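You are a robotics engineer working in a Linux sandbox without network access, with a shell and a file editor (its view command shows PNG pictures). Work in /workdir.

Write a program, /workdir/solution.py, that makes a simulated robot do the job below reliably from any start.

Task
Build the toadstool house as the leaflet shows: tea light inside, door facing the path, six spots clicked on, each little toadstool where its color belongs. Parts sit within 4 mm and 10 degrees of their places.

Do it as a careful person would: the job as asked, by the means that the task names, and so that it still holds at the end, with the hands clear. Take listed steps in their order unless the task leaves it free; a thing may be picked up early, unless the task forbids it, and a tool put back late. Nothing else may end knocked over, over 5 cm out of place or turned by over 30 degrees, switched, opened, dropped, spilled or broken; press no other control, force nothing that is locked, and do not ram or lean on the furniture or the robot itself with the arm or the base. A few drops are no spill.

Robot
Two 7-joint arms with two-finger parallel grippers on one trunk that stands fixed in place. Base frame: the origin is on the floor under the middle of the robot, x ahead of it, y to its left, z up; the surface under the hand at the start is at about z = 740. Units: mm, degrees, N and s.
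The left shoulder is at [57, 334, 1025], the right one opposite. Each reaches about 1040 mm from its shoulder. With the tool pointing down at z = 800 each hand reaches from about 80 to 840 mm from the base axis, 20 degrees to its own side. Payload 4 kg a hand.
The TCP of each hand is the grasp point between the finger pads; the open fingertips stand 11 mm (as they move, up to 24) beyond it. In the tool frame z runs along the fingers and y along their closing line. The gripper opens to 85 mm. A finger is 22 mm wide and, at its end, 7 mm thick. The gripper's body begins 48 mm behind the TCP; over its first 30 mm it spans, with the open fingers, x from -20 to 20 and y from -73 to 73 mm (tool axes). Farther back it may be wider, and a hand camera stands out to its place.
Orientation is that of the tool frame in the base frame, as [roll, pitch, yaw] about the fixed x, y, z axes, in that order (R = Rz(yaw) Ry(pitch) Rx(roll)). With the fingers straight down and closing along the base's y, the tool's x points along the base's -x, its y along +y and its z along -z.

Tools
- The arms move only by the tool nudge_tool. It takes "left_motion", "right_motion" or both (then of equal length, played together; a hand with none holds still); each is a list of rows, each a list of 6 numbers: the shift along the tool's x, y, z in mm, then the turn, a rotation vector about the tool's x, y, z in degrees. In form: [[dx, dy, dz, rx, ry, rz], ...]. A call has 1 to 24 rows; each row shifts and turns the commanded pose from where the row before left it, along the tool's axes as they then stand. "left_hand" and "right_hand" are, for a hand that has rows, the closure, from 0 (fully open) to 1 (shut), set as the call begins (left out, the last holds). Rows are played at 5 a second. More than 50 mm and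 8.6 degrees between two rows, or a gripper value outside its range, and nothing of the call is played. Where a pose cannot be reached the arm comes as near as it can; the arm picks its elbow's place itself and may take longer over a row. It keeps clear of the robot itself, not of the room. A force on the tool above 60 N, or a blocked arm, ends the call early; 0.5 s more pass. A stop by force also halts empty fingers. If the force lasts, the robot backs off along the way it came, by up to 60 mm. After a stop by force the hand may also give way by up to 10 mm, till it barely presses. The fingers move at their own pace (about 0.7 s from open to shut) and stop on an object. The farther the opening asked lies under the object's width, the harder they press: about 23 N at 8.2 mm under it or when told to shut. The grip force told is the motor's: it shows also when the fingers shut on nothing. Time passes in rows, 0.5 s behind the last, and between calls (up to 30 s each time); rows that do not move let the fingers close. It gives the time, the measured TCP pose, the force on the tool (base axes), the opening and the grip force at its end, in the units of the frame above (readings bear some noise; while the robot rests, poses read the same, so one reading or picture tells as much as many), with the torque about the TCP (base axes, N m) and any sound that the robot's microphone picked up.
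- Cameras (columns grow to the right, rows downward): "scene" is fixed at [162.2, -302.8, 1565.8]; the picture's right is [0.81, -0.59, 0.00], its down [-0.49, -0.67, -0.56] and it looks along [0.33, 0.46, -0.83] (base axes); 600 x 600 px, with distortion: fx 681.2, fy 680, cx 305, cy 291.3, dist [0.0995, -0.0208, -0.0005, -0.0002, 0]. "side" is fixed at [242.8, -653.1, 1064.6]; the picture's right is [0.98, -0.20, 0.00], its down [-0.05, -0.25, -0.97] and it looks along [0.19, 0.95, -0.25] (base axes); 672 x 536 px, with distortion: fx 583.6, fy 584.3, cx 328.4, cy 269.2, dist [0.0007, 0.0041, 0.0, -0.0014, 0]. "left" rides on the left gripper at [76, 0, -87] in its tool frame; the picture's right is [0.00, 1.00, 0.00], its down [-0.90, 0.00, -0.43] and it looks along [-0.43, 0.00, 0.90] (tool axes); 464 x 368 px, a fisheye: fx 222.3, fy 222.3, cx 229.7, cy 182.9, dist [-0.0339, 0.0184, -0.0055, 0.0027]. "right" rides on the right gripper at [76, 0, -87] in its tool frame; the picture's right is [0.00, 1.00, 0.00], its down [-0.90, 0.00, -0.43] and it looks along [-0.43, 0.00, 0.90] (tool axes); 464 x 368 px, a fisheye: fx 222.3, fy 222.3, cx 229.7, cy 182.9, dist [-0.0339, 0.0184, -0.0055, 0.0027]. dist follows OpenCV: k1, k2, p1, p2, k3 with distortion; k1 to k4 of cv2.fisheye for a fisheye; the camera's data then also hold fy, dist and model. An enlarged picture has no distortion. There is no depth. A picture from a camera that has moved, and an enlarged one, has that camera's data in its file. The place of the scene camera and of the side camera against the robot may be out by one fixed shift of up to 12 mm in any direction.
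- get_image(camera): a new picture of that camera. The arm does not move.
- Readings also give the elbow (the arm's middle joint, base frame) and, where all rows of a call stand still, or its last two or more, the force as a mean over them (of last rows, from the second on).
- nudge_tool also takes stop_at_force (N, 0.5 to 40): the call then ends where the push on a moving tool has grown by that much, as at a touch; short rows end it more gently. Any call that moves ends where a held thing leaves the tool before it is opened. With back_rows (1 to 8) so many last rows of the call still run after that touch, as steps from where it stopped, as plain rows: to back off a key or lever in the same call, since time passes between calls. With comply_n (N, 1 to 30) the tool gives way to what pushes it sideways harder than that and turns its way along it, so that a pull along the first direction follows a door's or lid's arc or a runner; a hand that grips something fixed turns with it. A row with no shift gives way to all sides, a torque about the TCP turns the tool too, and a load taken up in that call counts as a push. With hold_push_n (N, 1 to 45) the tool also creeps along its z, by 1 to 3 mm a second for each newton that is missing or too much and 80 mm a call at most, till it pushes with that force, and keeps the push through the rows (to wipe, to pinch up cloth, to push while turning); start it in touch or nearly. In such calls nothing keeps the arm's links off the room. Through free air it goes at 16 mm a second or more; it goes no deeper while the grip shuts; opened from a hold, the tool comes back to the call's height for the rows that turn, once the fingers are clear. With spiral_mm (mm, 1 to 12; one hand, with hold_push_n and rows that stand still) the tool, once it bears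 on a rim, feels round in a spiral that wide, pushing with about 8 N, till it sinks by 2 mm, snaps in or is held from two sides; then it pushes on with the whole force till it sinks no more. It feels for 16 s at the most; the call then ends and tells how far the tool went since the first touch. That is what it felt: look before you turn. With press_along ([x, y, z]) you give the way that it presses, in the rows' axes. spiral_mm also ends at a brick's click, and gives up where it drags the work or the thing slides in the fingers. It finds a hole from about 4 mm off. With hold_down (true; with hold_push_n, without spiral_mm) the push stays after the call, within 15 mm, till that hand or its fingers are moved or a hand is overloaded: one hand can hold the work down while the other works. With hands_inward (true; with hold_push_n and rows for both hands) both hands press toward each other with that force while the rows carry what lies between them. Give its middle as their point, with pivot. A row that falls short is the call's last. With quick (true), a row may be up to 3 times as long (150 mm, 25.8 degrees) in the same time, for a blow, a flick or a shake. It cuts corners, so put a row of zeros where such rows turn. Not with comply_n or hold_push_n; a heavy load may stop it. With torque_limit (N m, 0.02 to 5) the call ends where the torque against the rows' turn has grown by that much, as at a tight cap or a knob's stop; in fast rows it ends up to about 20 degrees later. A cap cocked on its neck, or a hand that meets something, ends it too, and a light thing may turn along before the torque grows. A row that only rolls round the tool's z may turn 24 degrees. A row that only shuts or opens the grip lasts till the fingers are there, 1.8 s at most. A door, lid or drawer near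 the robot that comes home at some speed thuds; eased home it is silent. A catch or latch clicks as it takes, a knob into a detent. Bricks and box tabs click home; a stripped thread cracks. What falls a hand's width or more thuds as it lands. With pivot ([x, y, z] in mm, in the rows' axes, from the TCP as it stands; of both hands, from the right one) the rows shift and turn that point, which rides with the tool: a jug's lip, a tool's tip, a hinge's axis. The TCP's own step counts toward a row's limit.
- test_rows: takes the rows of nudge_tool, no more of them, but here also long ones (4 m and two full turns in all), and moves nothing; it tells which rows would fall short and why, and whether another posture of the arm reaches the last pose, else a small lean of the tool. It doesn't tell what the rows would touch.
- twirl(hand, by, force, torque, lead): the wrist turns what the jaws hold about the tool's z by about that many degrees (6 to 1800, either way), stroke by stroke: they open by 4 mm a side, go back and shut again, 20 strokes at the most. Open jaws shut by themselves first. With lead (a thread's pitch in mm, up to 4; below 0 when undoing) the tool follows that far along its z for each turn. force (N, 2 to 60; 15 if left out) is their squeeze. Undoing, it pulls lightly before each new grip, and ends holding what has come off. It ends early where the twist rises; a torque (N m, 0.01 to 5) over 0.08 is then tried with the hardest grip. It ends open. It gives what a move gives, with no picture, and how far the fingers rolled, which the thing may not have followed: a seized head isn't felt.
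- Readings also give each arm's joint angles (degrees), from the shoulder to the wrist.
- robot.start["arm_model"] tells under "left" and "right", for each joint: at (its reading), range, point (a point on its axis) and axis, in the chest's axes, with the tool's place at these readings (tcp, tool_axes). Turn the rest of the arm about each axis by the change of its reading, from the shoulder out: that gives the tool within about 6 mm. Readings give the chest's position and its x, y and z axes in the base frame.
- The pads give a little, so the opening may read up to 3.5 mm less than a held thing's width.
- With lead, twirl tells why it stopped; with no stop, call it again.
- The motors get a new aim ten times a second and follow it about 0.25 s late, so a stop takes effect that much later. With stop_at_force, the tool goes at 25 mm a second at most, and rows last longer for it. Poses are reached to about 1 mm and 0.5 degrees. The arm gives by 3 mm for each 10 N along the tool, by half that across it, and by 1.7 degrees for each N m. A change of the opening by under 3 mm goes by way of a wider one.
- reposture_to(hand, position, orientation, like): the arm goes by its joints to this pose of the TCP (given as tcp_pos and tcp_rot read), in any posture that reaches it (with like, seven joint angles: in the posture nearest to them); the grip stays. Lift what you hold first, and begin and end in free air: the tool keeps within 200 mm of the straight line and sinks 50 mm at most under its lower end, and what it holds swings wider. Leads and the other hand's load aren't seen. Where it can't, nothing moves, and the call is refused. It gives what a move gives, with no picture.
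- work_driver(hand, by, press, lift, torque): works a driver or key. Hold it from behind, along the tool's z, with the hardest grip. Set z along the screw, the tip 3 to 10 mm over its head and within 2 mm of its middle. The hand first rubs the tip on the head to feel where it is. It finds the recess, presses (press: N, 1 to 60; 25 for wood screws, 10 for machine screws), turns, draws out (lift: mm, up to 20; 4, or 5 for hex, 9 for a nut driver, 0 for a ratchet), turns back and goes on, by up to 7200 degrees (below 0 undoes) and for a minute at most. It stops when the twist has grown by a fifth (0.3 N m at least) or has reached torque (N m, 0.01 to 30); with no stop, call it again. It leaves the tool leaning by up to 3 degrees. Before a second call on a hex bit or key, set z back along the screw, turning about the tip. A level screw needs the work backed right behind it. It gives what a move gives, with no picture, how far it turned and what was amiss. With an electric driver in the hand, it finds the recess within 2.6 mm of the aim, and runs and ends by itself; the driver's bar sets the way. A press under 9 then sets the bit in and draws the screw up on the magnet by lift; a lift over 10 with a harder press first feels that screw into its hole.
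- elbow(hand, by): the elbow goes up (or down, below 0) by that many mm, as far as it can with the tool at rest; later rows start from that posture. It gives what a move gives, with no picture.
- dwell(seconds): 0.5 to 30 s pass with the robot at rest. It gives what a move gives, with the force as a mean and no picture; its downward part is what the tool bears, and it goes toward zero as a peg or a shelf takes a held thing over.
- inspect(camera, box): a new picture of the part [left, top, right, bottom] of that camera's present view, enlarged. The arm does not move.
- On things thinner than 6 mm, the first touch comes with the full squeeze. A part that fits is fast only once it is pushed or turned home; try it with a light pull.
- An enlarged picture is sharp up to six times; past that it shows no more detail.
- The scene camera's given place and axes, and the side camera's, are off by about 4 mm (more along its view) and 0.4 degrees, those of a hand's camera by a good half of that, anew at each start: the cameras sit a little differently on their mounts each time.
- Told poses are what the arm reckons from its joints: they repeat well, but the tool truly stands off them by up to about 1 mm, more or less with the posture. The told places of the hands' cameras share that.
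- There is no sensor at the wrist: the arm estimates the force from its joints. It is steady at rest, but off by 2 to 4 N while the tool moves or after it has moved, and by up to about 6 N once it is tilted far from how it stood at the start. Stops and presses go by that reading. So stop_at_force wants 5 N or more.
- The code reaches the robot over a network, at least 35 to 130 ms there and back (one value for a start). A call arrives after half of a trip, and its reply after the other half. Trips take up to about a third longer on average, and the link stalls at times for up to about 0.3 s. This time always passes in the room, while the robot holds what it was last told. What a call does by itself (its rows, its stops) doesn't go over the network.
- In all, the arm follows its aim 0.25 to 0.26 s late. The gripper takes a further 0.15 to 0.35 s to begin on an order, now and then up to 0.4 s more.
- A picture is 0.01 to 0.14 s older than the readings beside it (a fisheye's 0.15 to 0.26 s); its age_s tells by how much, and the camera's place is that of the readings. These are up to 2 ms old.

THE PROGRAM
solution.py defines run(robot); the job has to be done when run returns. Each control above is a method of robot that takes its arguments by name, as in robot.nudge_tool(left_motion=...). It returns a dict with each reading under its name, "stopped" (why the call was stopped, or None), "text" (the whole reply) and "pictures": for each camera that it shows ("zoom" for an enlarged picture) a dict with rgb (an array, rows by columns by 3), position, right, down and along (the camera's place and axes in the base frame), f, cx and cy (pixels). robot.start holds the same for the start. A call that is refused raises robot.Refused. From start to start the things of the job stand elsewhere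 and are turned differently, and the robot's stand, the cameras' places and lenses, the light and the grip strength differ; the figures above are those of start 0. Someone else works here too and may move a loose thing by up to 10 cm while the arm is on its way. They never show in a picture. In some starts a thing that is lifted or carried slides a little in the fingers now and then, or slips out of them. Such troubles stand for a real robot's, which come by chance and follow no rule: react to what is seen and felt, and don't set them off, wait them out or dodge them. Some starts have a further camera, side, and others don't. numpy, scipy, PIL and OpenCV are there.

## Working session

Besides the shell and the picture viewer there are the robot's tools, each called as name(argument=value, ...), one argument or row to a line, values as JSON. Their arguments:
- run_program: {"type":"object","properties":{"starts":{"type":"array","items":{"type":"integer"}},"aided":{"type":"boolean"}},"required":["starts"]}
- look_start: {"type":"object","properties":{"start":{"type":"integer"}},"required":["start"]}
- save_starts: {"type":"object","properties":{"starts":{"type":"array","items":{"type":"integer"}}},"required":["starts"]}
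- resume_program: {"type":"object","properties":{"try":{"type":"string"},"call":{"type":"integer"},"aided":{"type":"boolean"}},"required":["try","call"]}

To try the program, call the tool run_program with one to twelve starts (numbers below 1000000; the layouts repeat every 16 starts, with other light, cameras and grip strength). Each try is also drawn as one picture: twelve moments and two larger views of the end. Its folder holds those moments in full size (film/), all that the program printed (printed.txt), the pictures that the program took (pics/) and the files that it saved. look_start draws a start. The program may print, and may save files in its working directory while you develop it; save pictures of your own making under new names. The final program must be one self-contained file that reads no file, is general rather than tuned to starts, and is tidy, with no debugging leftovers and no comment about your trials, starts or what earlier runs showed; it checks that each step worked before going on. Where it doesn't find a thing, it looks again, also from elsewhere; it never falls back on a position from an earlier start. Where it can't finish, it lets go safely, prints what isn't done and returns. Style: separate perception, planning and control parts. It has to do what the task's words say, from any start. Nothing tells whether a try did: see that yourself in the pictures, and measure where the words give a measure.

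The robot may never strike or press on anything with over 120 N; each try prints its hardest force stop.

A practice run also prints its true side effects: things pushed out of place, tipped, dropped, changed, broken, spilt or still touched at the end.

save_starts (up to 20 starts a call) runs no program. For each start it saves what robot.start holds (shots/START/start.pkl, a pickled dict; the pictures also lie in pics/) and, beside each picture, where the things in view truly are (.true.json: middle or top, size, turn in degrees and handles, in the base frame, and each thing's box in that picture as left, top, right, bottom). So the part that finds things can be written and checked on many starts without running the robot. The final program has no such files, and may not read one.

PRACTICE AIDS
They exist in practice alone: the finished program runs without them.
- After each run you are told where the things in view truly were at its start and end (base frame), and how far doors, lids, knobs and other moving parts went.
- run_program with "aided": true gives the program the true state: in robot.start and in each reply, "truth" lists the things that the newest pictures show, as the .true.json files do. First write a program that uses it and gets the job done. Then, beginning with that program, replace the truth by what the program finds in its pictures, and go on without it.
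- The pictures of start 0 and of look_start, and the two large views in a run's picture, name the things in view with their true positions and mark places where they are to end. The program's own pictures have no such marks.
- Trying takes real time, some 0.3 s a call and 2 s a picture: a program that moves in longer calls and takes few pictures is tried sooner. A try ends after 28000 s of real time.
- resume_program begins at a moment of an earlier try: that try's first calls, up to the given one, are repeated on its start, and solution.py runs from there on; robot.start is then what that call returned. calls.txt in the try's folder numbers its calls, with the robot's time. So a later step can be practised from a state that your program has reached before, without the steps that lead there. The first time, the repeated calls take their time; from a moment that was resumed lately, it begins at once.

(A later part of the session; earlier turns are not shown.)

```bash
cd /workdir; cat src/d_search.py
```

```text
# =============================================================================
# Perception: finding the things and keeping track of them
# =============================================================================

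FIELD = np.array([[200, -460], [940, 680]])     # the corners of what is searched and mapped
MAP_STEP = 2.0
LEVELS = (4, 12, 20, 28, 36, 44, 52)            # the heights at which clutter is looked for
FOUND, CERTAIN = 0.58, 0.7                      # qualities from which a sighting counts, and needs no closer look


@dataclass(eq=False)
class Thing:
    kind: Kind
    frame: np.ndarray
    rest: int = 0               # how it lies, as an index into kind.rests
    quality: float = 1.0
    built: bool = False         # it is the base or has its place on it
    examined: bool = False      # it has been seen from close by and from all sides

    @property
    def body(self):
        return self.kind.shape, self.frame

    @property
    def middle(self):
        return apply(self.frame, self.kind.shape.middle)


def standing_pose(shape, rotation, xy, floor, yaw):
    """The pose of a model that touches the floor when so turned, with its middle over xy."""
    tilted = pose(rotation)
    middle = apply(tilted, shape.middle)
    return flat_pose(*xy, floor, yaw) @ shifted(tilted, [-middle[0], -middle[1], -shape.lowest(tilted)])


def resting_pose(kind, rest, xy, floor, yaw):
    return standing_pose(kind.shape, turn(kind.rests[rest]), xy, floor, yaw)


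def grounded(kind, frame, floor):
    return shifted(frame, Z * (floor - kind.shape.lowest(frame)))


def rest_of(kind, frame):
    """Which of its ways to lie is nearest to this pose."""
    up = frame[2, :3]
    if kind.symmetry == ROUND:
        up = np.array([0, np.hypot(*up[:2]), up[2]])
    elif kind.symmetry == 2:
        up = np.abs(up)
    return int(np.argmin([angle_between(turn(rest)[2], up) for rest in kind.rests]))


def distinct_yaws(kind, rest):
    lean, step = kind.rests[rest], 15 if kind.shape.radius < 100 else 5
    if not any(lean):
        return np.arange(0, 360 / kind.symmetry, step)
    return np.arange(0, 360, 72 if lean[0] > 150 else step)


def field_grid(step, height):
    xs, ys = np.arange(*FIELD[:, 0], step), np.arange(*FIELD[:, 1], step)
    return np.stack(np.broadcast_arrays(xs[:, None], ys[None, :], float(height)), -1)


def mosaic(view, layer, grid):
    """A layer of the picture read out at the grid's points; 0 where the picture ends."""
    return cv2.remap(layer.astype(np.float32), view.project(grid).astype(np.float32), None, cv2.INTER_NEAREST)


def views_of(views, point, margin=0.0):
    """The four views at most that have a point nearest to their middle."""
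    views = [view for view in views if view.inside(view.project(point), -margin)]
    return sorted(views, key=lambda view: np.abs(view.project(point) - view.size / 2).max())[:4]


def colour_match(view, shape, frame, shifts, others):
    """For each shift the model's area that has its colour less what hasn't; and its area in view.

    Upright faces take on the colour of the ground, so they count for less.
    """
    points, areas, colours = shape.patches
    points, areas = apply(frame, points), areas @ frame[:3, :3].T
    areas = np.sum(areas * unit(view.eye - points), 1) * (0.25 + 0.75 * unit(areas)[:, 2].clip(0))
    seen = (areas > 0) & view.inside(view.project(points))
    seen[seen] = ~hidden(view.eye, points[seen], [*view.screens, (shape, frame), *others], 0.05)
    pixels = np.clip(np.round(view.project(points[seen] + shifts[:, None])), 0, view.size - 1).astype(int)
    evidence = view.evidence[np.searchsorted(COLOURS, colours[seen]), pixels[..., 1], pixels[..., 0]]
    return evidence @ areas[seen], areas[seen].sum()


def quality_of(views, shape, fit, others):
    """From 0 to 1: the colours match, the edges are there and, in some view, nothing else adjoins."""
    matched = area = alone = 0
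    body = [(shape, fit.frame)]
    for view in views:
        match, seen = colour_match(view, shape, fit.frame, np.zeros((1, 3)), others)
        matched, area = matched + match[0], area + seen
        ring = view.outline_mask(body, 5) & ~view.outline_mask(body, 2) & ~view.outline_mask(view.screens, 1)
        whole = view.inside(view.project(apply(fit.frame, shape.corners))).mean()
        if ring.any() and (whole > 0.9 or shape.radius > 60):
            known = view.outline_mask([other for other in others if other[0].radius < 100], 1.5)
            alone = max(alone, np.mean((view.shows(GROUNDS) | known)[ring]))
    colour = (1 + matched / max(area, 1)) / 2
    return colour * np.sqrt(fit.support) * np.interp(alone, (0.5, 0.95), (0.55, 1)) * min(fit.samples / 30, 1)


def ranked(views, sightings, others):
    """Sightings of one kind from best to worst; of rivals for one place, that which explains more edges leads."""
    def merit(thing):
        if np.linalg.norm(thing.middle - best.middle) > 0.5 * best.kind.shape.radius or thing.quality < best.quality - 0.2:
            return 0, thing.quality
        length = sum(len(edge_samples(view, *thing.body, others, 3000)[0]) for view in views)
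        return 1, thing.quality * length ** 0.25 * (1.03 if lean_of(thing.frame) < 1 else 1)

    best = max(sightings, key=lambda thing: thing.quality, default=None)
    return sorted(sightings, key=merit, reverse=True)


SIGHT_LINES = directions(150)


@functools.lru_cache(None)
def areas_in_sight(shape):
    """For each sight line and each patch of a model, the area that shows of it."""
    points, areas, _ = shape.patches
    return np.array([(areas @ line).clip(0) * ~hidden(shape.middle + 400 * line, points, [(shape, pose())], 0.05)
                     for line in SIGHT_LINES])


def fresh_evidence(view, colour, others):
    """A picture's evidence for a colour, less what known things of a like colour account for."""
    def alike(solid):
        return solid.colour not in GROUNDS and np.hypot(*np.subtract(TINTS[solid.colour][0], TINTS[colour][0])[:2]) < 0.3

    solids = [solid.moved(frame) for shape, frame in others for solid in shape.solids if alike(solid)]
    known = view.outline_mask([(Shape(solids), pose())], 0.7) if solids else False
    layer = view.evidence[COLOURS.index(colour)].astype(np.float32)
    return np.where(known, np.minimum(layer, 0), layer) * ~view.outline_mask(view.screens, 1)


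def open_to_view(view, height, others):
    """The pixels in which no known thing screens what lies at that height."""
    pixels = np.stack(np.meshgrid(*[(np.arange(40) + 0.5) * side / 40 for side in view.size]), -1).reshape(-1, 2)
    rays = np.c_[(pixels - view.centre) / view.f, np.ones(len(pixels))] @ view.camera[:3, :3].T
    free = ~hidden(view.eye, view.eye + rays * (height - view.eye[2]) / np.minimum(rays[:, 2:], -0.1), others)
    return cv2.resize(free.reshape(40, 40).astype(np.float32), tuple(map(int, view.size)))


def poses_by_colour(views, kind, middle, others, count):
    """The poses about a place, of any lean, in which a part best covers the pixels of its colours."""
    shape, rng = kind.shape, np.random.default_rng(0)
    points, _, colours = (column[::3] for column in shape.patches)
    palette, which = np.unique(colours, return_inverse=True)
    layers = [np.pad(np.array([fresh_evidence(view, colour, others) for colour in palette])
                     * open_to_view(view, middle[2] + 0.3 * shape.radius, others), ((0, 0), (1, 1), (1, 1)))
              for view in views]

    def scores(rotations, places):
        placed = (points - shape.middle) @ np.swapaxes(rotations, 1, 2) + places[:, None]
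        total = 0
        for view, layer in zip(views, layers):
            areas = areas_in_sight(shape)[np.argmax(unit(view.eye - middle) @ rotations @ SIGHT_LINES.T, 1), ::3]
            pixels = np.clip(view.project(placed) + 1.5, 0, view.size + 1).astype(int)
            total = total + np.sum(areas * layer[which, pixels[..., 1], pixels[..., 0]], 1)
        return total

    def improve(rotations, places, tries, mm, degrees):
        merits = scores(rotations, places)
        for _ in range(tries):
            turned = Rotation.from_rotvec(rng.normal(0, degrees, places.shape), degrees=True).as_matrix() @ rotations
            moved = places + rng.normal(0, mm, places.shape)
            new = scores(turned, moved)
            better = new > merits
            rotations[better], places[better], merits[better] = turned[better], moved[better], new[better]
        order = np.argsort(-merits)
        return rotations[order], places[order]

    spins = np.arange(0, 360 / kind.symmetry, 30)
    rotations = np.array([turn_onto(Z, up) @ turn(Z * spin) for up in directions(max(60, 400 // len(spins)))
                          for spin in spins])
    rotations, places = improve(rotations, np.tile(middle, (len(rotations), 1)), 20, 0.14 * shape.radius, 4)
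    rotations, places = improve(rotations[:200], places[:200], 50, 0.05 * shape.radius, 6)
    rotations, places = improve(rotations[:120], places[:120], 50, 0.02 * shape.radius, 2.5)
    frames = []
    for rotation, place in zip(rotations, places):
        frame = pose(rotation, place - rotation @ shape.middle)
        if len(frames) < count and all(turn_apart(kind, frame, other) > 18 for other in frames):
            frames.append(frame)
    return frames


def reorientations(thing):
    """Other poses about the same middle that colours hardly tell from a part's present one."""
    if thing.kind.symmetry == ROUND:
        rotations = [turn_onto(Z, up) for up in directions(50)]
    else:
        rotations = [turn(180 * axis) for axis in (X, Y, Z)] + [turn(Z * spin) for spin in (60, -60, 120, -120)]
    middle = thing.kind.shape.middle
    return [thing.frame @ pose(rotation, middle - rotation @ middle) for rotation in rotations]


def spin_between(kind, a, b):
    """The least turn about a part's own axis that makes it look as in the other pose."""
    return 0 if kind.symmetry == ROUND else wrap(yaw_of(inverse(a) @ b), 360 / kind.symmetry)


def turn_apart(kind, a, b):
    """By how many degrees two poses of a part differ, as far as that makes a difference."""
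    return np.hypot(angle_between(a[:3, 2], b[:3, 2]), spin_between(kind, a, b))


def sits_at(kind, frame, seat):
    shift = apply(frame, kind.shape.middle) - apply(seat, kind.shape.middle)
    return np.linalg.norm(shift) < 3.2 and turn_apart(kind, frame, seat) < (20 if kind is SPOT else 7)


class World:
    """What is known of the table and the things on it."""

    def __init__(self, table_height):
        self.table = table_height
        self.edge = -np.inf     # the x of the table's near edge
        self.things = []
        self.lost_at = {}       # for kinds of parts: where one last slipped out of the fingers
        self.clutter = np.zeros(field_grid(MAP_STEP, 0).shape[:2])      # heights of what is not of the kit

    def of(self, kind):
        return [thing for thing in self.things if thing.kind is kind]

    def loose(self, kind):
        return [thing for thing in self.of(kind) if not thing.built]

    def bodies(self, near=None, reach=130, without=None):
        return [thing.body for thing in self.things if thing is not without and (
            near is None or np.linalg.norm(thing.middle[:2] - near[:2]) < reach + thing.kind.shape.radius)]

    def move(self, thing, frame):
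        """Corrects the pose of a built thing: what is on it goes along, and what is under it shifts too."""
        built = [other for other in self.things if other.built]
        shift, change = frame[:3, 3] - thing.frame[:3, 3], frame @ inverse(thing.frame)
        for k, other in enumerate(built):
            other.frame = change @ other.frame if k >= built.index(thing) else shifted(other.frame, shift)

    def floor(self, xy):
        """The height of what a loose part would lie on at these places."""
        heights = np.full(np.shape(xy)[:-1], float(self.table))
        for kind, top in ((RACK, RACK_TOP), (BASE, LAWN)):
            for thing in self.of(kind):
                local = (xy - thing.frame[:2, 3]) @ thing.frame[:2, :2]
                heights[np.all(np.abs(local) < kind.shape.corners.max(0)[:2], axis=-1)] = thing.frame[2, 3] + top
        return heights

    def identify(self, views, kind, xy, reach, without=None):
        """The likeliest pose of such a thing with its middle within reach of xy."""
        centre = np.array([*xy, self.table + kind.shape.middle[2]])
        views = views_of(views, centre, 0.3 * kind.shape.radius)
        if not views:
            return Thing(kind, pose(at=centre), quality=0)
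        others = self.bodies(centre, 80, without)
        steps = np.linspace(-reach, reach, 13)
        shifts = np.array([(dx, dy, 0) for dx in steps for dy in steps])
        floors = self.floor(xy + shifts[:, :2]) if kind in PARTS else np.full(len(shifts), self.table)
        guesses = []
        for floor, rest in itertools.product(set(floors), range(len(kind.rests))):
            allowed = shifts[floors == floor]
            frames = [resting_pose(kind, rest, xy, floor, yaw) for yaw in distinct_yaws(kind, rest)]
            scores = np.array([sum(colour_match(view, kind.shape, frame, allowed, others)[0] for view in views)
                               for frame in frames])
            best = scores.max(1)
            peaks = np.flatnonzero((best >= np.roll(best, 1)) & (best >= np.roll(best, -1)) | (len(best) < 6))
            guesses += [(best[k], Thing(kind, shifted(frames[k], allowed[scores[k].argmax()]), rest))
                        for k in peaks[np.argsort(-best[peaks])][:5 if len(best) < 6 else max(3, 6 // len(kind.rests))]]
        least = max(0.55 * max(score for score, _ in guesses), 0.02 * kind.shape.radius ** 2)
        sightings = [self.refined(views, thing, (0.6 + reach / 12, min(6, 300 / kind.shape.radius)), others)
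                     for score, thing in guesses if score > least]
        sightings = [self.refined(views, thing, (1, 4), others) for thing in ranked(views, sightings, others)[:3]]
        return ranked(views, sightings, others)[0] if sightings else Thing(kind, pose(at=centre), quality=0)

    @staticmethod
    def refined(views, thing, doubt, others):
        """A resting thing fitted to the edges, given the doubt of its place and its yaw."""
        fit = fit_edges(views, thing.kind.shape, thing.frame, (doubt[0], doubt[0], 0.3, 0.05, 0.05, doubt[1]),
                        pose(at=thing.middle), others)
        return Thing(thing.kind, fit.frame, thing.rest, quality_of(views, thing.kind.shape, fit, others))

    def recognise(self, views, kind, xy, reach, without=None):
        """The likeliest pose of such a part within reach of xy, however it lies and on whatever."""
        others, radius = self.bodies(xy, reach + 70, without), kind.shape.radius
        steps, heights = np.arange(-reach, reach + 1, 3.0), np.arange(3, 135, 3.0)
        grid = np.stack(np.meshgrid(xy[0] + steps, xy[1] + steps, self.table + heights, indexing="ij"), -1)
        votes = sum(mosaic(view, np.max([fresh_evidence(view, colour, others) for colour in kind.marks], 0) > 0,
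                           grid.reshape(len(steps), -1, 3)) for view in views).reshape(grid.shape[:3])
        response = ndimage.gaussian_filter(votes ** 2, 0.13 * radius, mode="constant") * (1 - heights / 400)
        peaks = (response == ndimage.maximum_filter(response, int(radius / 2))) & (response > 0.25 * response.max() + 0.1)
        flat, free = [Thing(kind, flat_pose(*xy), quality=0)], []
        for middle in grid[peaks][np.argsort(-response[peaks])[:3]]:
            flat.append(self.identify(views, kind, middle[:2], 4 + 0.3 * radius, without))
            free += [self.freely_refined(views, kind, frame, (1.5, 5), others)
                     for frame in poses_by_colour(views, kind, middle, others, 6)]
        best = max(flat + free, key=lambda thing: thing.quality)
        if best.quality > 0.35:
            flat.append(self.identify(views, kind, best.middle[:2], 4, without))
            free += [self.freely_refined(views, kind, frame, (1.5, 8), others) for frame in reorientations(best)]
        for doubt, count in (((1.5, 5), 5), ((0.7, 2), 3)):
            free = [self.freely_refined(views, kind, thing.frame, doubt, others)
                    for thing in ranked(views, free, others)[:count]]
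        best = ranked(views, flat + free, others)[0]
        return next((thing for thing in flat if thing.quality > best.quality - 0.03 and thing.rest == best.rest), best)

    def freely_refined(self, views, kind, frame, doubt, others):
        """A part fitted to the edges in any pose; one in which nothing bears it counts for less."""
        fit = fit_edges(views, kind.shape, frame, np.repeat(doubt, 3), pose(at=apply(frame, kind.shape.middle)), others)
        quality = quality_of(views, kind.shape, fit, others) * (1 if self.bears(kind.shape, fit.frame, others) else 0.8)
        return Thing(kind, fit.frame, rest_of(kind, fit.frame), quality)

    def bears(self, shape, frame, others):
        """Whether a model in this pose touches the table or one of the other bodies."""
        skin = apply(frame, shape.skin[::len(shape.skin) // 1000 + 1])
        gaps = (other.skin_tree.query(apply(inverse(at), skin), distance_upper_bound=2)[0].min() for other, at in others)
        return shape.lowest(frame) < self.table + 1.3 or any(gap < 2 for gap in gaps)

    def over_floor(self, view, points):
        """Which points the camera sees against the floor, past the table's edge."""
        way = (view.eye[2] - self.table) / (view.eye[2] - points[..., 2])
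        return view.eye[0] + way * (points[..., 0] - view.eye[0]) < self.edge

    def carve(self, views):
        """Lowers the clutter where a picture shows bare table, a known thing or the floor through it."""
        in_sight = [~view.outline_mask(view.screens) for view in views]
        clear = [seen & (ndimage.binary_opening(view.shows(["table"])) | view.outline_mask(self.bodies(), 3.5))
                 for view, seen in zip(views, in_sight)]
        heights = np.zeros(self.clutter.shape)
        for level in LEVELS:
            carved, grid = self.clutter < level, field_grid(MAP_STEP, self.table + level)
            for view, seen, bare in zip(views, in_sight, clear):
                carved |= (mosaic(view, bare, grid) > 0) | (mosaic(view, seen, grid) > 0) & self.over_floor(view, grid)
            heights[ndimage.binary_opening(~carved, np.ones((2, 2)))] = level + 6
        self.clutter = np.where(heights > LEVELS[-1], self.clutter, np.minimum(heights, self.clutter))

    def map_clutter(self, views):
        """Maps anew how high it may be wherever the pictures show neither bare table nor a known thing."""
        ground = field_grid(MAP_STEP, self.table)
        xs = ground[:, 0, 0]
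        in_sight = [~view.outline_mask(view.screens) for view in views]
        bare = sum(mosaic(view, seen & ndimage.binary_opening(view.shows(GROUNDS[:1])), ground)
                   for view, seen in zip(views, in_sight)) > 0
        self.edge = xs[np.argmax(bare.mean(1) > 0.25)] + 4
        self.clutter = np.full(bare.shape, LEVELS[-1] + 6.0)
        self.carve(views)
        heights, behind = self.clutter, np.zeros(bare.shape[1])
        for row, tall, x in zip(heights, ndimage.binary_closing(heights > LEVELS[-1], np.ones((7, 7))), xs):
            behind = (behind + MAP_STEP) * tall * (x > 680)         # the leaflet rises away from the robot
            row[tall] = 58 + np.minimum(1.8 * behind[tall], 280)
        unseen = sum(mosaic(view, seen, ground) for view, seen in zip(views, in_sight)) == 0
        heights[unseen] = np.maximum(heights[unseen], 220)
        heights[xs < self.edge] = -1

    def seeds(self, views, kind, count):
        """Places where the pictures show the kind's colours and nothing else accounts for them."""
        size = min(np.ptp(kind.shape.corners, axis=0)[:2].max(), 160) / MAP_STEP
        grid = field_grid(MAP_STEP, 0.7 * kind.shape.corners[:, 2].max())
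        grid[..., 2] += self.floor(grid[..., :2])
        parts = [(STONEWORK, thing.frame) if thing.kind is BASE else thing.body
                 for thing in self.things if thing.kind is not RACK]
        votes = seen = 0
        for view in views:
            in_sight = ~view.outline_mask(view.screens)
            marked = mosaic(view, view.shows(kind.marks) & in_sight & ~view.outline_mask(parts, 1.5), grid) > 0
            marked &= ~self.over_floor(view, grid)
            votes = votes + (ndimage.binary_fill_holes(marked) if kind is WALL else marked)
            seen = seen + mosaic(view, in_sight, grid)
        votes = votes / np.maximum(seen, 1)
        response = ndimage.gaussian_filter(votes, 0.3 * size) - ndimage.gaussian_filter(votes, 0.6 * size)
        peaks = (response == ndimage.maximum_filter(response, int(size))) & (response > 0.02)
        if kind in PARTS:
            bulky = max(62, kind.shape.radius + 25) / MAP_STEP
            core = ndimage.distance_transform_edt(self.clutter != 0) > bulky
            peaks &= (self.clutter >= 0) & (ndimage.distance_transform_edt(~core) > bulky + 1)
        return grid[peaks][np.argsort(-response[peaks])[:count], :2]

    def search(self, views, kind, least):
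        """Adds the missing things of this kind that the pictures show well enough.

        Returns the other places that may hold one, the likeliest first.
        """
        if not self.missing(kind):
            return []
        seeds = self.seeds(views, kind, 2 * self.missing(kind) + (10 if kind in PARTS else 2))
        reach = 6 + 0.2 * kind.shape.radius
        sightings = [self.identify(views, kind, xy, reach) for xy in seeds]
        if kind not in PARTS:
            sightings = [self.identify(views, kind, thing.middle[:2], reach) for thing in sightings]
        for thing in sorted(sightings, key=lambda thing: -thing.quality):
            if thing.quality > least and self.missing(kind) and self.is_new(thing):
                self.things.append(thing)
        merits = [max(thing.quality, 0.3) - 0.04 * rank for rank, thing in enumerate(sightings)]
        return [sightings[k].middle[:2] for k in np.argsort(merits)[::-1] if self.is_new(sightings[k])]

    def missing(self, kind):
        return kind.count - len(self.of(kind))

    def is_new(self, thing):
        return all(np.linalg.norm(thing.middle - other.middle) > 12 for other in self.things if other.kind in PARTS)


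def visible_gap(view, shape, a, b):
    """By how many mm two poses of a model differ in the picture."""
    first, second = (view.project(apply(frame, shape.corners)) for frame in (a, b))
    return np.linalg.norm(first - second, axis=1).max() / view.scale(a[:3, 3])


SLIDES = qmc.Halton(6, scramble=False).random(241)[1:] * 2 - 1


def fit_held(view, kind, frame, pivot):
    """The pose of a part between the pads, where it may have slid or turned about the pivot."""
    def grip(start):
        return pose(view.hand[:3, :3], apply(start, pivot))

    def fitted(start, spread):
        return fit_edges([view], kind.shape, start, spread, grip(start))

    def searched(slides):
        starts = [grip(frame) @ small_motion(slide) @ inverse(grip(frame)) @ frame for slide in slides]
        fits = [fitted(start, (2.5, 0.5, 2.5, min(roll, 15) / 3, 5, min(spin, 9) / 3)) for start in starts]
        for spread in ((1.5, 0.4, 2, min(roll, 15) / 5, 3, min(spin, 9) / 5), (0.8, 0.2, 1, 1, 2, min(spin, 1))):
            fits = [fitted(fit.frame, spread) for fit in sorted(fits, key=lambda fit: -fit.support)[:4]]
        return max(fits, key=lambda fit: fit.support)

    roll, spin = (36, 1) if kind.symmetry == ROUND else (10, 30) if kind is ROOF else (10, 8)
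    give = min(2, 0.003 * kind.shape.radius ** 2)
    best = steady = fitted(frame, (0.8, 0.2, 0.4, give / 2, give, 1.5 if kind is ROOF else 0.5))
    slight = np.vstack([np.zeros(6), SLIDES[:24] * (2, 0, 6, roll, 4, spin / 3) + (0, 0, 4, 0, 0, 0)])
    for enough, slides in ((0.8, slight), (0.68, SLIDES * (13, 0, 13, roll, 32, spin))):
        if best.support < enough:
            slid = searched(slides)
            differs = visible_gap(view, kind.shape, slid.frame, steady.frame) > 1.5
            best = slid if differs and slid.support > max(best.support, steady.support + 0.08) else best
    return best
```

```bash
cd /workdir; cat src/e_plan.py
```

```text
# =============================================================================
# Planning: reach, room, grasps and paths
# =============================================================================

UPPER_ARM, FOREARM, WRIST_TO_TCP = 421.0, 314.0, 309.5
DOWN = np.diag([1.0, -1.0, -1.0])       # fingers down, the camera on the far side


def orientation(heading, lean=(0, 0)):
    """The hand with its camera side toward the heading, then leant by a level rotation vector."""
    return turn((*lean, 0)) @ turn(Z * heading) @ DOWN


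def heading_and_lean(frame):
    lean = turn_vector(turn_onto(-Z, frame[:3, 2]))
    return yaw_of(turn(-lean) @ frame[:3, :3]), lean[:2]


def posture(shoulder, hands):
    """With the elbow up: the distance from shoulder to wrist, the wrist's bend and its roll."""
    along, camera_side = hands[..., :3, 2], hands[..., :3, 0]
    to_wrist = hands[..., :3, 3] - WRIST_TO_TCP * along - shoulder
    distance = np.linalg.norm(to_wrist, axis=-1, keepdims=True)
    line = to_wrist / distance
    ahead = (UPPER_ARM ** 2 - FOREARM ** 2 + distance ** 2) / (2 * distance)
    elbow = ahead * line + np.sqrt((UPPER_ARM ** 2 - ahead ** 2).clip(0)) * unit(Z - line * line[..., 2:])
    forearm = unit(to_wrist - elbow)
    outer = unit(forearm - along * np.sum(forearm * along, -1, keepdims=True))
    side = np.where(np.sum(outer * np.cross(along, np.cross(line, Z)), -1) > 0, -1, 1)
    outer = outer * side[..., None]
    roll = np.arctan2(-np.sum(np.cross(outer, camera_side) * along, -1), np.sum(outer * camera_side, -1))
    return distance[..., 0], side * angle_between(forearm, along), np.degrees(roll)


def reach_cost(shoulder, hands):
    """How awkward these poses are for an arm; infinite where it cannot take them."""
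    distance, bend, roll = posture(shoulder, hands)
    wrist = hands[..., :3, 3] - WRIST_TO_TCP * hands[..., :3, 2]
    cost = (0.2 * (distance - 660).clip(0) + 0.1 * (380 - distance).clip(0) + 0.25 * (22 - bend).clip(0)
            + 0.02 * np.abs(roll) + 0.2 * (np.abs(roll) - 115).clip(0)
            + 0.03 * (-np.sign(shoulder[1]) * wrist[..., 1]).clip(0))
    able = (distance < 724) & (distance > 230) & (np.abs(bend) < 108) & (np.abs(roll) < 160) & (wrist[..., 0] > 170)
    return np.where(able, cost, np.inf)


def straight_path(shoulder, start, goal, mm=40.0, degrees=8.0):
    """Poses along a straight line; the hand turns the way that keeps its roll in range."""
    def unwound(hand):
        heading, lean = heading_and_lean(hand)
        outward = hand[:3, 3] - WRIST_TO_TCP * hand[:3, 2] - shoulder
        expected = np.degrees(np.arctan2(outward[1], outward[0])) + posture(shoulder, hand)[2]
        return np.r_[hand[:3, 3], expected + wrap(heading - expected), lean]

    first, last = unwound(start), unwound(goal)
    if np.linalg.norm(turn_vector(inverse(start) @ goal)) < 15:
        last[3] = first[3] + wrap(last[3] - first[3])
    change = last - first
    turning = np.hypot(change[3], np.linalg.norm(change[4:]))
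    steps = int(max(np.linalg.norm(change[:3]) / mm, turning / degrees)) + 1
    return [pose(orientation(v[3], v[4:]), v[:3]) for v in np.linspace(first, last, steps + 1)]


@functools.lru_cache(128)
def hand_points(opening, widest):
    """Points that cover the hand, and how much room each wants under it."""
    points, room = [], []
    for box in hand_boxes(opening, widest):
        pad = box[2][1] > fingertip(opening) - 10
        spacing = 3 if pad else 6 if box[2][1] > -70 else 12
        axes = [np.linspace(low, high, int((high - low) / spacing) + 2) for low, high in box]
        grid = np.stack(np.meshgrid(*axes, indexing="ij"), -1)
        shell = np.ones(grid.shape[:3], bool)
        shell[1:-1, 1:-1, 1:-1] = False
        points.append(grid[shell])
        room.append(np.full(shell.sum(), 1.1 if pad else 4.0))
    return np.vstack(points), np.concatenate(room)


def lowest(hands, points):
    """For each pose the height of the lowest of the points (hand frame)."""
    return (points @ hands[:, 2, :3].T).min(0) + hands[:, 2, 3]


class Obstacles:
    """The height of everything on the table, mm by mm, grown sideways by three margins."""
    MARGINS = (1, 3, 8)

    def __init__(self, world, without=None):
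        self.table, self.edge, self.clutter = world.table, world.edge, world.clutter
        self.bodies = world.bodies(without=without)
        self.limit = np.array(self.clutter.shape) * int(MAP_STEP) - 1
        self.roof = next((thing.frame for thing in world.of(ROOF) if thing.built), None)
        unbuilt = [kind for kind in PARTS if sum(thing.built for thing in world.of(kind)) < kind.count]
        tallest = max((kind.shape.corners[:, 2].max() for kind in unbuilt), default=0)
        self.cruise = world.table + tallest + 8         # over any loose part, wherever it has been put
        self.layers = self.layers_of(self.bodies)

    def layers_of(self, bodies):
        heights = np.kron(self.clutter + self.table, np.ones((int(MAP_STEP),) * 2)).astype(np.float32)
        for shape, frame in bodies:
            points = apply(frame, shape.skin).astype(np.float32)
            np.maximum.at(heights, self.cells(points), points[:, 2])
        return {margin: cv2.dilate(heights, cv2.getStructuringElement(cv2.MORPH_ELLIPSE, (2 * margin + 1,) * 2))
                for margin in self.MARGINS}

    def layers_under_roof(self):
        return self.layers_of([body for body in self.bodies if body[1][2, 3] < self.roof[2, 3] - 1])

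    def cells(self, points):
        cells = np.clip((points[..., :2] - FIELD[0] + 0.5).astype(int), 0, self.limit)
        return cells[..., 0], cells[..., 1]

    def height_at(self, xy):
        return np.clip(self.layers[8][self.cells(xy)] - self.table, 0, 100)

    def lift_needed(self, hands, points, room, margin, eaves=False):
        """By how much each pose must rise for the points (hand frame) to have their room.

        With eaves, the space under the roof's brim counts as free.
        """
        placed = points @ np.swapaxes(hands[..., :3, :3], -1, -2) + hands[..., None, :3, 3]
        cells, z = self.cells(placed), placed[..., 2]
        tops = self.layers[margin][cells]
        if eaves and self.roof is not None:
            tops = np.where(z < self.roof[2, 3] + 3.5, self.layers_under_roof[margin][cells], tops)
        return np.max(tops + room - z, axis=-1)

    def free_places(self, radius):
        """Places on the bare table, 20 mm apart, and the room around each."""
        room = ndimage.distance_transform_edt(np.pad(np.abs(self.layers[1][::4, ::4] - self.table) < 0.5, 1))
        room = 4 * room[1:-1:5, 1:-1:5]
        cells = np.argwhere(room > radius)
        return FIELD[0] + 20.0 * cells, room[tuple(cells.T)]

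    def path(self, shoulder, start, goal, points, loaded):
        """A way for the hand and its load (points in the hand's frame).

        An empty hand keeps above the loose parts, wherever they may have been put.  A load keeps
        low and goes round rather than over, lest it fall far.
        """
        straight = np.array(straight_path(shoulder, start, goal, 12, 4))
        if loaded:
            straight[1:-1, 2, 3] = min(start[2, 3], goal[2, 3])
        hands = self.raised(straight, points, self.table if loaded else self.cruise)
        if loaded and hands[:, 2, 3].max() > max(start[2, 3], goal[2, 3]) + 15:
            across = unit(np.cross(Z, goal[:3, 3] - start[:3, 3]))
            bows = [map(shifted, straight, np.outer(np.sin(np.linspace(0, np.pi, len(straight))), depth * across))
                    for depth in (-240, -180, -120, -60, 60, 120, 180, 240)]
            ways = [hands, *[self.raised(np.array(paced([*bow], 12, 4)), points, self.table) for bow in bows]]
            hands = min(ways, key=lambda way: self.hazard(shoulder, way, points))
        return [start, hands[0], *hands, hands[-1], goal]

    def raised(self, hands, points, least):
        """A row of poses lifted over the obstacles and, between its ends, over a height; in one rise and one descent."""
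        from_ends = np.minimum(*[np.linalg.norm(hands[:, :2, 3] - end[:2, 3], axis=1) for end in hands[[0, -1]]])
        lifts = np.maximum(self.lift_needed(hands, points, 12, 8), (least - lowest(hands, points)) * (from_ends > 20))
        heights = np.maximum(hands[:, 2, 3], ndimage.maximum_filter1d(hands[:, 2, 3] + lifts, 5))
        result = hands.copy()
        result[:, 2, 3] = np.minimum(np.maximum.accumulate(heights), np.maximum.accumulate(heights[::-1])[::-1])
        return result

    def hazard(self, shoulder, hands, points):
        """What speaks against a way for a load: its length, its height, the table's edge and the arm's reach."""
        places = hands[:, :3, 3]
        risks = (1 + ((lowest(hands, points) - self.table) / 45) ** 2
                 + ((self.edge + 120 - places[:, 0]).clip(0) / 25) ** 2 + reach_cost(shoulder, hands) / 5)
        return np.sum(risks * (np.linalg.norm(np.gradient(places[:, :2], axis=0), axis=1) + 1))


@dataclass
class Grasp:
    hand: np.ndarray            # the hand's pose in the part's frame
    centre: np.ndarray          # the point between the pads, in the part's frame
    width: float
    cost: float = 0.0


@functools.lru_cache(None)
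def grasps_of(kind):
    result = []
    foot = kind.shape.corners[kind.shape.corners[:, 2] < 0.1]
    tilts = [0, *[sign * tilt for tilt in (10, 20, *range(30, 181, 15)) for sign in (1, -1)]]
    for grip, tilt, flip in itertools.product(kind.grips, tilts, (1, -1)):
        if not grip.tilts[0] <= tilt <= grip.tilts[1] or flip < 0 and kind.symmetry % 2 == 0:
            continue
        rotation = turn(grip.across * tilt) @ np.c_[np.cross(Z, flip * grip.across), flip * grip.across, -Z]
        depths = {*(grip.depth * np.array([1, 0.75, 0.5, 0.3])), min(grip.depth, 2.2)}
        for aside, depth in itertools.product((0, 5, -5, 8, -8), depths):
            hand = pose(rotation, grip.centre - rotation @ (aside, 0, fingertip(grip.width) - depth))
            blind = kind.entry >= 10 and hidden(apply(hand, CAMERA_AT), foot, [(kind.shape, pose())]).mean() > 0.88
            shallow = 1 - depth / grip.depth
            cost = grip.cost + 0.28 * aside ** 2 + 30 * shallow ** 2 + 8 * shallow + 20 * blind
            result.append(Grasp(hand, np.array(grip.centre), grip.width, cost))
    return result


def pinches(shape, rotation):
    """Wherever a hand so turned (part's frame) can close on a part with the pads bearing opposite each other."""
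    local = shape.skin[::len(shape.skin) // 2500 + 1] @ rotation
    low, high, middle = local.min(0), local.max(0), shape.middle @ rotation
    tips = np.array(list(itertools.product(np.arange(low[0] - 6, high[0] + 6, 3.0),
                                           np.arange(low[2] + 2, min(high[2], low[2] + 36), 1.3))))
    between = (np.abs(local[:, 0] - tips[:, :1]) < 11) & (local[:, 2] < tips[:, 1:])
    contacts = []
    for side in (1, -1):
        outward = np.where(between, side * local[:, 1].astype(np.float32), np.float32(-99))
        touching = (outward > outward.max(1, keepdims=True) - 0.3).astype(np.float32)
        contacts.append(touching @ local.astype(np.float32) / touching.sum(1, keepdims=True))
    centres, spans = np.mean(contacts, 0), contacts[0] - contacts[1]
    widths, askew = spans[:, 1] + 0.3, angle_between(spans, Y)
    depths = tips[:, 1] - np.maximum(contacts[0][:, 2], contacts[1][:, 2])
    aside = np.maximum(*[np.abs(contact[:, 0] - tips[:, 0]) for contact in contacts])
    costs = 100 / depths.clip(1) + 0.28 * aside ** 2 + askew + 0.5 * np.linalg.norm(centres - middle, axis=1)
    firm = between.any(1) & (depths > 2) & (aside < 9) & (askew < 17) & (widths > 4) & (widths < FULL_OPENING - 6)
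    return [Grasp(pose(rotation, rotation @ (tips[k, 0], centres[k, 1], tips[k, 1] - fingertip(widths[k]))),
                  rotation @ centres[k], round(widths[k]), costs[k]) for k in np.flatnonzero(firm)]


def equivalents(kind, frame):
    """The poses in which a part looks the same as in this one."""
    return np.array([frame @ flat_pose(0, 0, 0, 360 * k / kind.symmetry) for k in range(kind.symmetry)])


@dataclass
class Transfer:
    """One arm takes a part from one pose to another with one grasp."""
    arm: object
    grasp: Grasp
    start: np.ndarray           # the part's poses, turned to suit the grasp
    goal: np.ndarray            # None: wherever it can be left
    opening: float              # of the fingers, on the way down and on letting go
    release: float
    retreat: np.ndarray         # the straight way by which the hand comes to the part and takes it off
    cost: float

    @property
    def taking(self):
        return self.start @ self.grasp.hand

    @property
    def hover(self):
        return shifted(self.taking, self.retreat + Z * (HOVER - RETREAT))

    @property
    def lift(self):
        """The shift that frees the part."""
        return self.retreat if self.goal is None else LIFT * unit(self.retreat)

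    @property
    def leaving(self):
        return self.taking if self.goal is None else self.goal @ self.grasp.hand


# Ever tighter ways for the fingers: extra opening, margin to the sides, mm by which they may graze, cost.
TAKING = ((16, 8, 0, 0), (16, 3, 0, 3), (9, 3, 0, 8), (8, 1, 0, 22), (5, 1, 0, 35), (5, 1, 1.3, 50))
LEAVING = ((6, 8, 0, 0), (6, 3, 0, 3), (5, 1, 0, 14), (5, 1, 1.3, 35))
HOVER, RETREAT, LIFT, DRAW = 60.0, 35.0, 15.0, 60.0


def upward_retreat(hand):
    """The shift that takes a hand up along the faces of its pads."""
    return RETREAT * unit(Z - hand[:3, 1] * hand[2, 1])


def pose_costs(arm, hands, per_degree):
    """What speaks against an arm's gripping in these poses, whatever stands around."""
    tilt, skew = angle_between(hands[:, :3, 2], -Z), np.abs(hands[:, 2, 1])
    raised = hands.copy()
    raised[:, 2, 3] += HOVER + 20
    cost = per_degree * tilt + 0.004 * tilt ** 2 + 40 * skew + np.maximum(reach_cost(arm.shoulder, hands),
                                                                          reach_cost(arm.shoulder, raised))
    for refused in arm.refused:
        cost[(np.linalg.norm(hands[:, :3, 3] - refused[:3, 3], axis=1) < 40)
             & (np.einsum("nij,ij->n", hands[:, :3, :3], refused[:3, :3]) > 2.9)] = np.inf
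    return np.where((tilt < 68) & (skew < 0.6), cost, np.inf)


def room_costs(obstacles, hands, wanted, width, choices, eaves=False):
    """For each wanted pose the cost of the best opening that has room there, and that opening."""
    costs, openings, wanted = np.full(len(hands), np.inf), np.zeros(len(hands)), wanted.copy()
    for extra, margin, grazing, cost in choices[::-1]:
        if width + extra > FULL_OPENING or not wanted.any():
            break
        points, room = hand_points(width, width + extra)
        wanted[wanted] = obstacles.lift_needed(hands[wanted], points, room, margin, eaves) <= grazing
        costs[wanted], openings[wanted] = cost, width + extra
    return costs, openings


def plan_transfer(arms, obstacles, kind, frame, goals, limit=260.0):
    """The cheapest way to take a part from its pose to one of the goals, or None."""
    starts, options, by_rotation = equivalents(kind, frame), [], {}
    for arm, grasp in itertools.product(arms, grasps_of(kind)):
        key = arm, grasp.hand[:3, :3].tobytes(), grasp.width
        if key not in by_rotation:
            picks = starts @ grasp.hand
            swing = np.degrees(Rotation.from_matrix(arm.hand[:3, :3].T @ picks[:, :3, :3]).magnitude())
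            by_rotation[key] = (pose_costs(arm, picks, 0.15) + 0.02 * swing + (5 if arm.parked else 0),
                                pose_costs(arm, goals @ grasp.hand, 0.3))
        taking, leaving = by_rotation[key]
        options.append((grasp.cost + taking.min() + leaving.min(), arm, grasp, taking, leaving))
    best = None
    for bound, arm, grasp, taking, leaving in sorted(options, key=lambda option: option[0]):
        if bound >= limit:
            break
        picks, places = starts @ grasp.hand, goals @ grasp.hand
        room, openings = room_costs(obstacles, picks, taking - taking.min() < limit - bound, grasp.width, TAKING)
        taking = grasp.cost + taking + room
        room, releases = room_costs(obstacles, places, taking.min() + leaving < limit, grasp.width, LEAVING)
        total = taking[:, None] + leaving + room + 0.02 * angle_between(picks[:, None, :3, 0], places[None, :, :3, 0])
        i, j = np.unravel_index(total.argmin(), total.shape)
        if total[i, j] < limit:
            best = Transfer(arm, grasp, starts[i], goals[j], openings[i], releases[j], upward_retreat(picks[i]),
                            total[i, j])
            limit = best.cost - 2 - 0.03 * best.cost
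    return best


def plan_rescue(arms, obstacles, thing):
    """Any way at all to draw an awkwardly lying part out along the fingers, or None."""
    shape, frame = thing.body
    axes = sorted(frame[:3, :3].T, key=lambda axis: abs(axis[2]))
    heading = np.degrees(np.arctan2(*(frame[:2, 2] if lean_of(frame) > 30 else axes[0][:2])[::-1]))
    closings = axes + [turn(Z * (heading + more)) @ turn(Y * skew) @ X for more in range(0, 180, 15)
                       for skew in (0, 18, -18)]
    lodged = max(obstacles.lift_needed(frame, shape.skin, 0, 1, True), 0)
    options = []
    for closing, tilt in itertools.product(closings, (0, 15, -15, 30, -30, 45, -45, 58, -58)):
        along = turn(closing * tilt) @ unit(closing * closing[2] - Z)
        passing = np.array([shifted(frame, -along * way) for way in np.linspace(4, DRAW, 12)])
        if abs(closing[2]) > 0.6 or obstacles.lift_needed(passing, shape.patches[0], 0, 1, True).max() > lodged:
            continue
        grasps = pinches(shape, frame[:3, :3].T @ np.c_[np.cross(closing, along), closing, along])
        grasps += [replace(grasp, hand=grasp.hand @ flat_pose(0, 0, 0, 180)) for grasp in grasps]
        for arm in arms if grasps else ():
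            costs = pose_costs(arm, frame @ np.array([grasp.hand for grasp in grasps]), 0.15)
            options += [(grasp.cost + cost, arm, grasp) for grasp, cost in zip(grasps, costs) if np.isfinite(cost)]
    best, limit = None, np.inf
    for bound, arm, grasp in sorted(options, key=lambda option: option[0]):
        if bound >= limit:
            break
        hand = frame @ grasp.hand
        (room,), (opening,) = room_costs(obstacles, hand[None], np.array([True]), grasp.width, TAKING, True)
        if bound + room < limit:
            best = Transfer(arm, grasp, frame, None, opening, opening, -DRAW * hand[:3, 2], bound + room)
            limit = best.cost - 5
    return best


def resting_poses(kind, rest, xy, floor):
    return np.array([resting_pose(kind, rest, xy, floor, yaw) for yaw in range(0, 360, 15)])


def plan_set_down(arms, obstacles, thing, rest, toward, handy, apart=0.0, drop=0.0):
    """A transfer to a free place on the table on the way toward a point, where the part will lie so and be handy."""
    kind = thing.kind
    places, room = obstacles.free_places(kind.shape.radius + 16)
    away = np.linalg.norm(places - thing.middle[:2], axis=1)
    merit = np.minimum(room, 80) - 0.04 * away - 1000 * (away < apart)
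    for end in (thing.middle, toward):
        arm = min(arms, key=lambda arm: np.linalg.norm(arm.shoulder[:2] - end[:2]))
        distance = np.linalg.norm(places - arm.shoulder[:2], axis=1)
        merit -= 0.3 * (distance - 600).clip(0) + 0.2 * (420 - distance).clip(0)
    plans = []
    for _ in range(min(3, len(places))):
        place = places[merit.argmax()]
        merit[np.linalg.norm(places - place, axis=1) < 70] -= 1000
        goals = resting_poses(kind, rest, place, obstacles.table + drop)
        while len(goals) and (plan := plan_transfer(arms, obstacles, kind, thing.frame, goals)):
            if handy(plan.goal):
                plans.append(plan)
                break
            goals = goals[[turn_apart(kind, goal, plan.goal) > 35 for goal in goals]]
        if plans and plans[-1].cost < 60:
            break
    return min(plans, key=lambda plan: plan.cost, default=None)


def plan_direct(arms, obstacles, kind, frame, seat, limit=110.0):
    return plan_transfer(arms, obstacles, kind, frame, equivalents(kind, seat), limit)


def plan_aside(arms, obstacles, thing, seat):
    """A transfer to the table, into a pose from which the part can be put in or be set more upright.

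    Where the fingertips would meet the table first, a squat part is let go from a little above it.
    """
    kind = thing.kind
    drops = (0, 4, 8) if kind.squat else (0,)

    def handy(goal):
        better = (resting_poses(kind, rest, goal[:2, 3], obstacles.table + drops[-1])
                  for rest in range(rest_of(kind, goal)))
        goal = grounded(kind, goal, obstacles.table)
        return (plan_direct(arms, obstacles, kind, goal, seat, 102)
                or any(plan_transfer(arms, obstacles, kind, goal, goals, 220) for goals in better))

    for rest in range(thing.rest + 1):
        plans = [plan_set_down(arms, obstacles, thing, rest, seat[:3, 3], handy, drop=drop) for drop in drops]
        if any(plans):
            return plans[np.argmin([plan.cost + 3 * drop if plan else np.inf for plan, drop in zip(plans, drops)])]
    return None


def plan_leaving(arm, obstacles, goals):
    """For a load that has slid: the best of the goals and the opening to leave it with, or None."""
    hands = goals @ inverse(arm.load.in_hand)
    costs = pose_costs(arm, hands, 0.3) + [0.05 * gap_between(hand, arm.hand)[1] for hand in hands]
    room, releases = room_costs(obstacles, hands, np.isfinite(costs), round(arm.width), LEAVING)
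    best = np.argmin(costs + room)
    return (goals[best], releases[best]) if np.isfinite(costs[best] + room[best]) else None


def plan_put_away(arm, obstacles):
    """A pose at a free place near by in which the arm can leave its load: at rest if it can, else as it hangs."""
    load, kind = arm.load, arm.load.thing.kind
    places, room = obstacles.free_places(kind.shape.radius + 16)
    merit = np.minimum(room, 70) - 0.1 * np.linalg.norm(places - arm.hand[:2, 3], axis=1)
    merit -= 0.3 * (np.linalg.norm(places - arm.shoulder[:2], axis=1) - 600).clip(0)
    ways = [(turn(rest), 40 if any(rest) else 0) for rest in kind.rests] + [((arm.hand @ load.in_hand)[:3, :3], 110)]
    options = []
    for place, (rotation, penalty) in itertools.product(places[np.argsort(-merit)[:24:4]], ways):
        goals = np.array([standing_pose(kind.shape, rotation, place, obstacles.table, yaw) for yaw in range(0, 360, 30)])
        if penalty == 40:
            goals = np.vstack([equivalents(kind, goal) for goal in goals])
        hands = goals @ inverse(load.in_hand)
        costs = pose_costs(arm, hands, 0.3) + penalty
        for k in np.argsort(costs)[:6]:
            lift = obstacles.lift_needed(hands[k], *hand_points(round(arm.width), round(arm.width) + 6), 3)
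            options.append((costs[k] + 12 * max(lift, 0), goals[k]))
    return min(options, key=lambda option: option[0])[1]


def viewpoint(arm, point, distance, headings, leans=(0, 10, 20, 30, 40), sideways=0, off_axis=15):
    """A pose in reach from which the hand's camera looks down on a point, or None."""
    outward = unit(np.r_[point[:2] - arm.shoulder[:2], 0])
    sight = distance * np.array([-np.sin(np.radians(off_axis)), 0, np.cos(np.radians(off_axis))])
    hands, costs = [], []
    for lean, (k, heading) in itertools.product(leans, enumerate(headings)):
        rotation = orientation(heading, (lean * np.cross(outward, Z) + sideways * outward)[:2])
        hands.append(pose(rotation, point - rotation @ (arm.lens.mount[:3, 3] + sight)))
        costs.append(reach_cost(arm.shoulder, hands[-1]) + 1.5 * lean + 3 * k)
    return hands[np.argmin(costs)] if np.isfinite(min(costs)) else None
```

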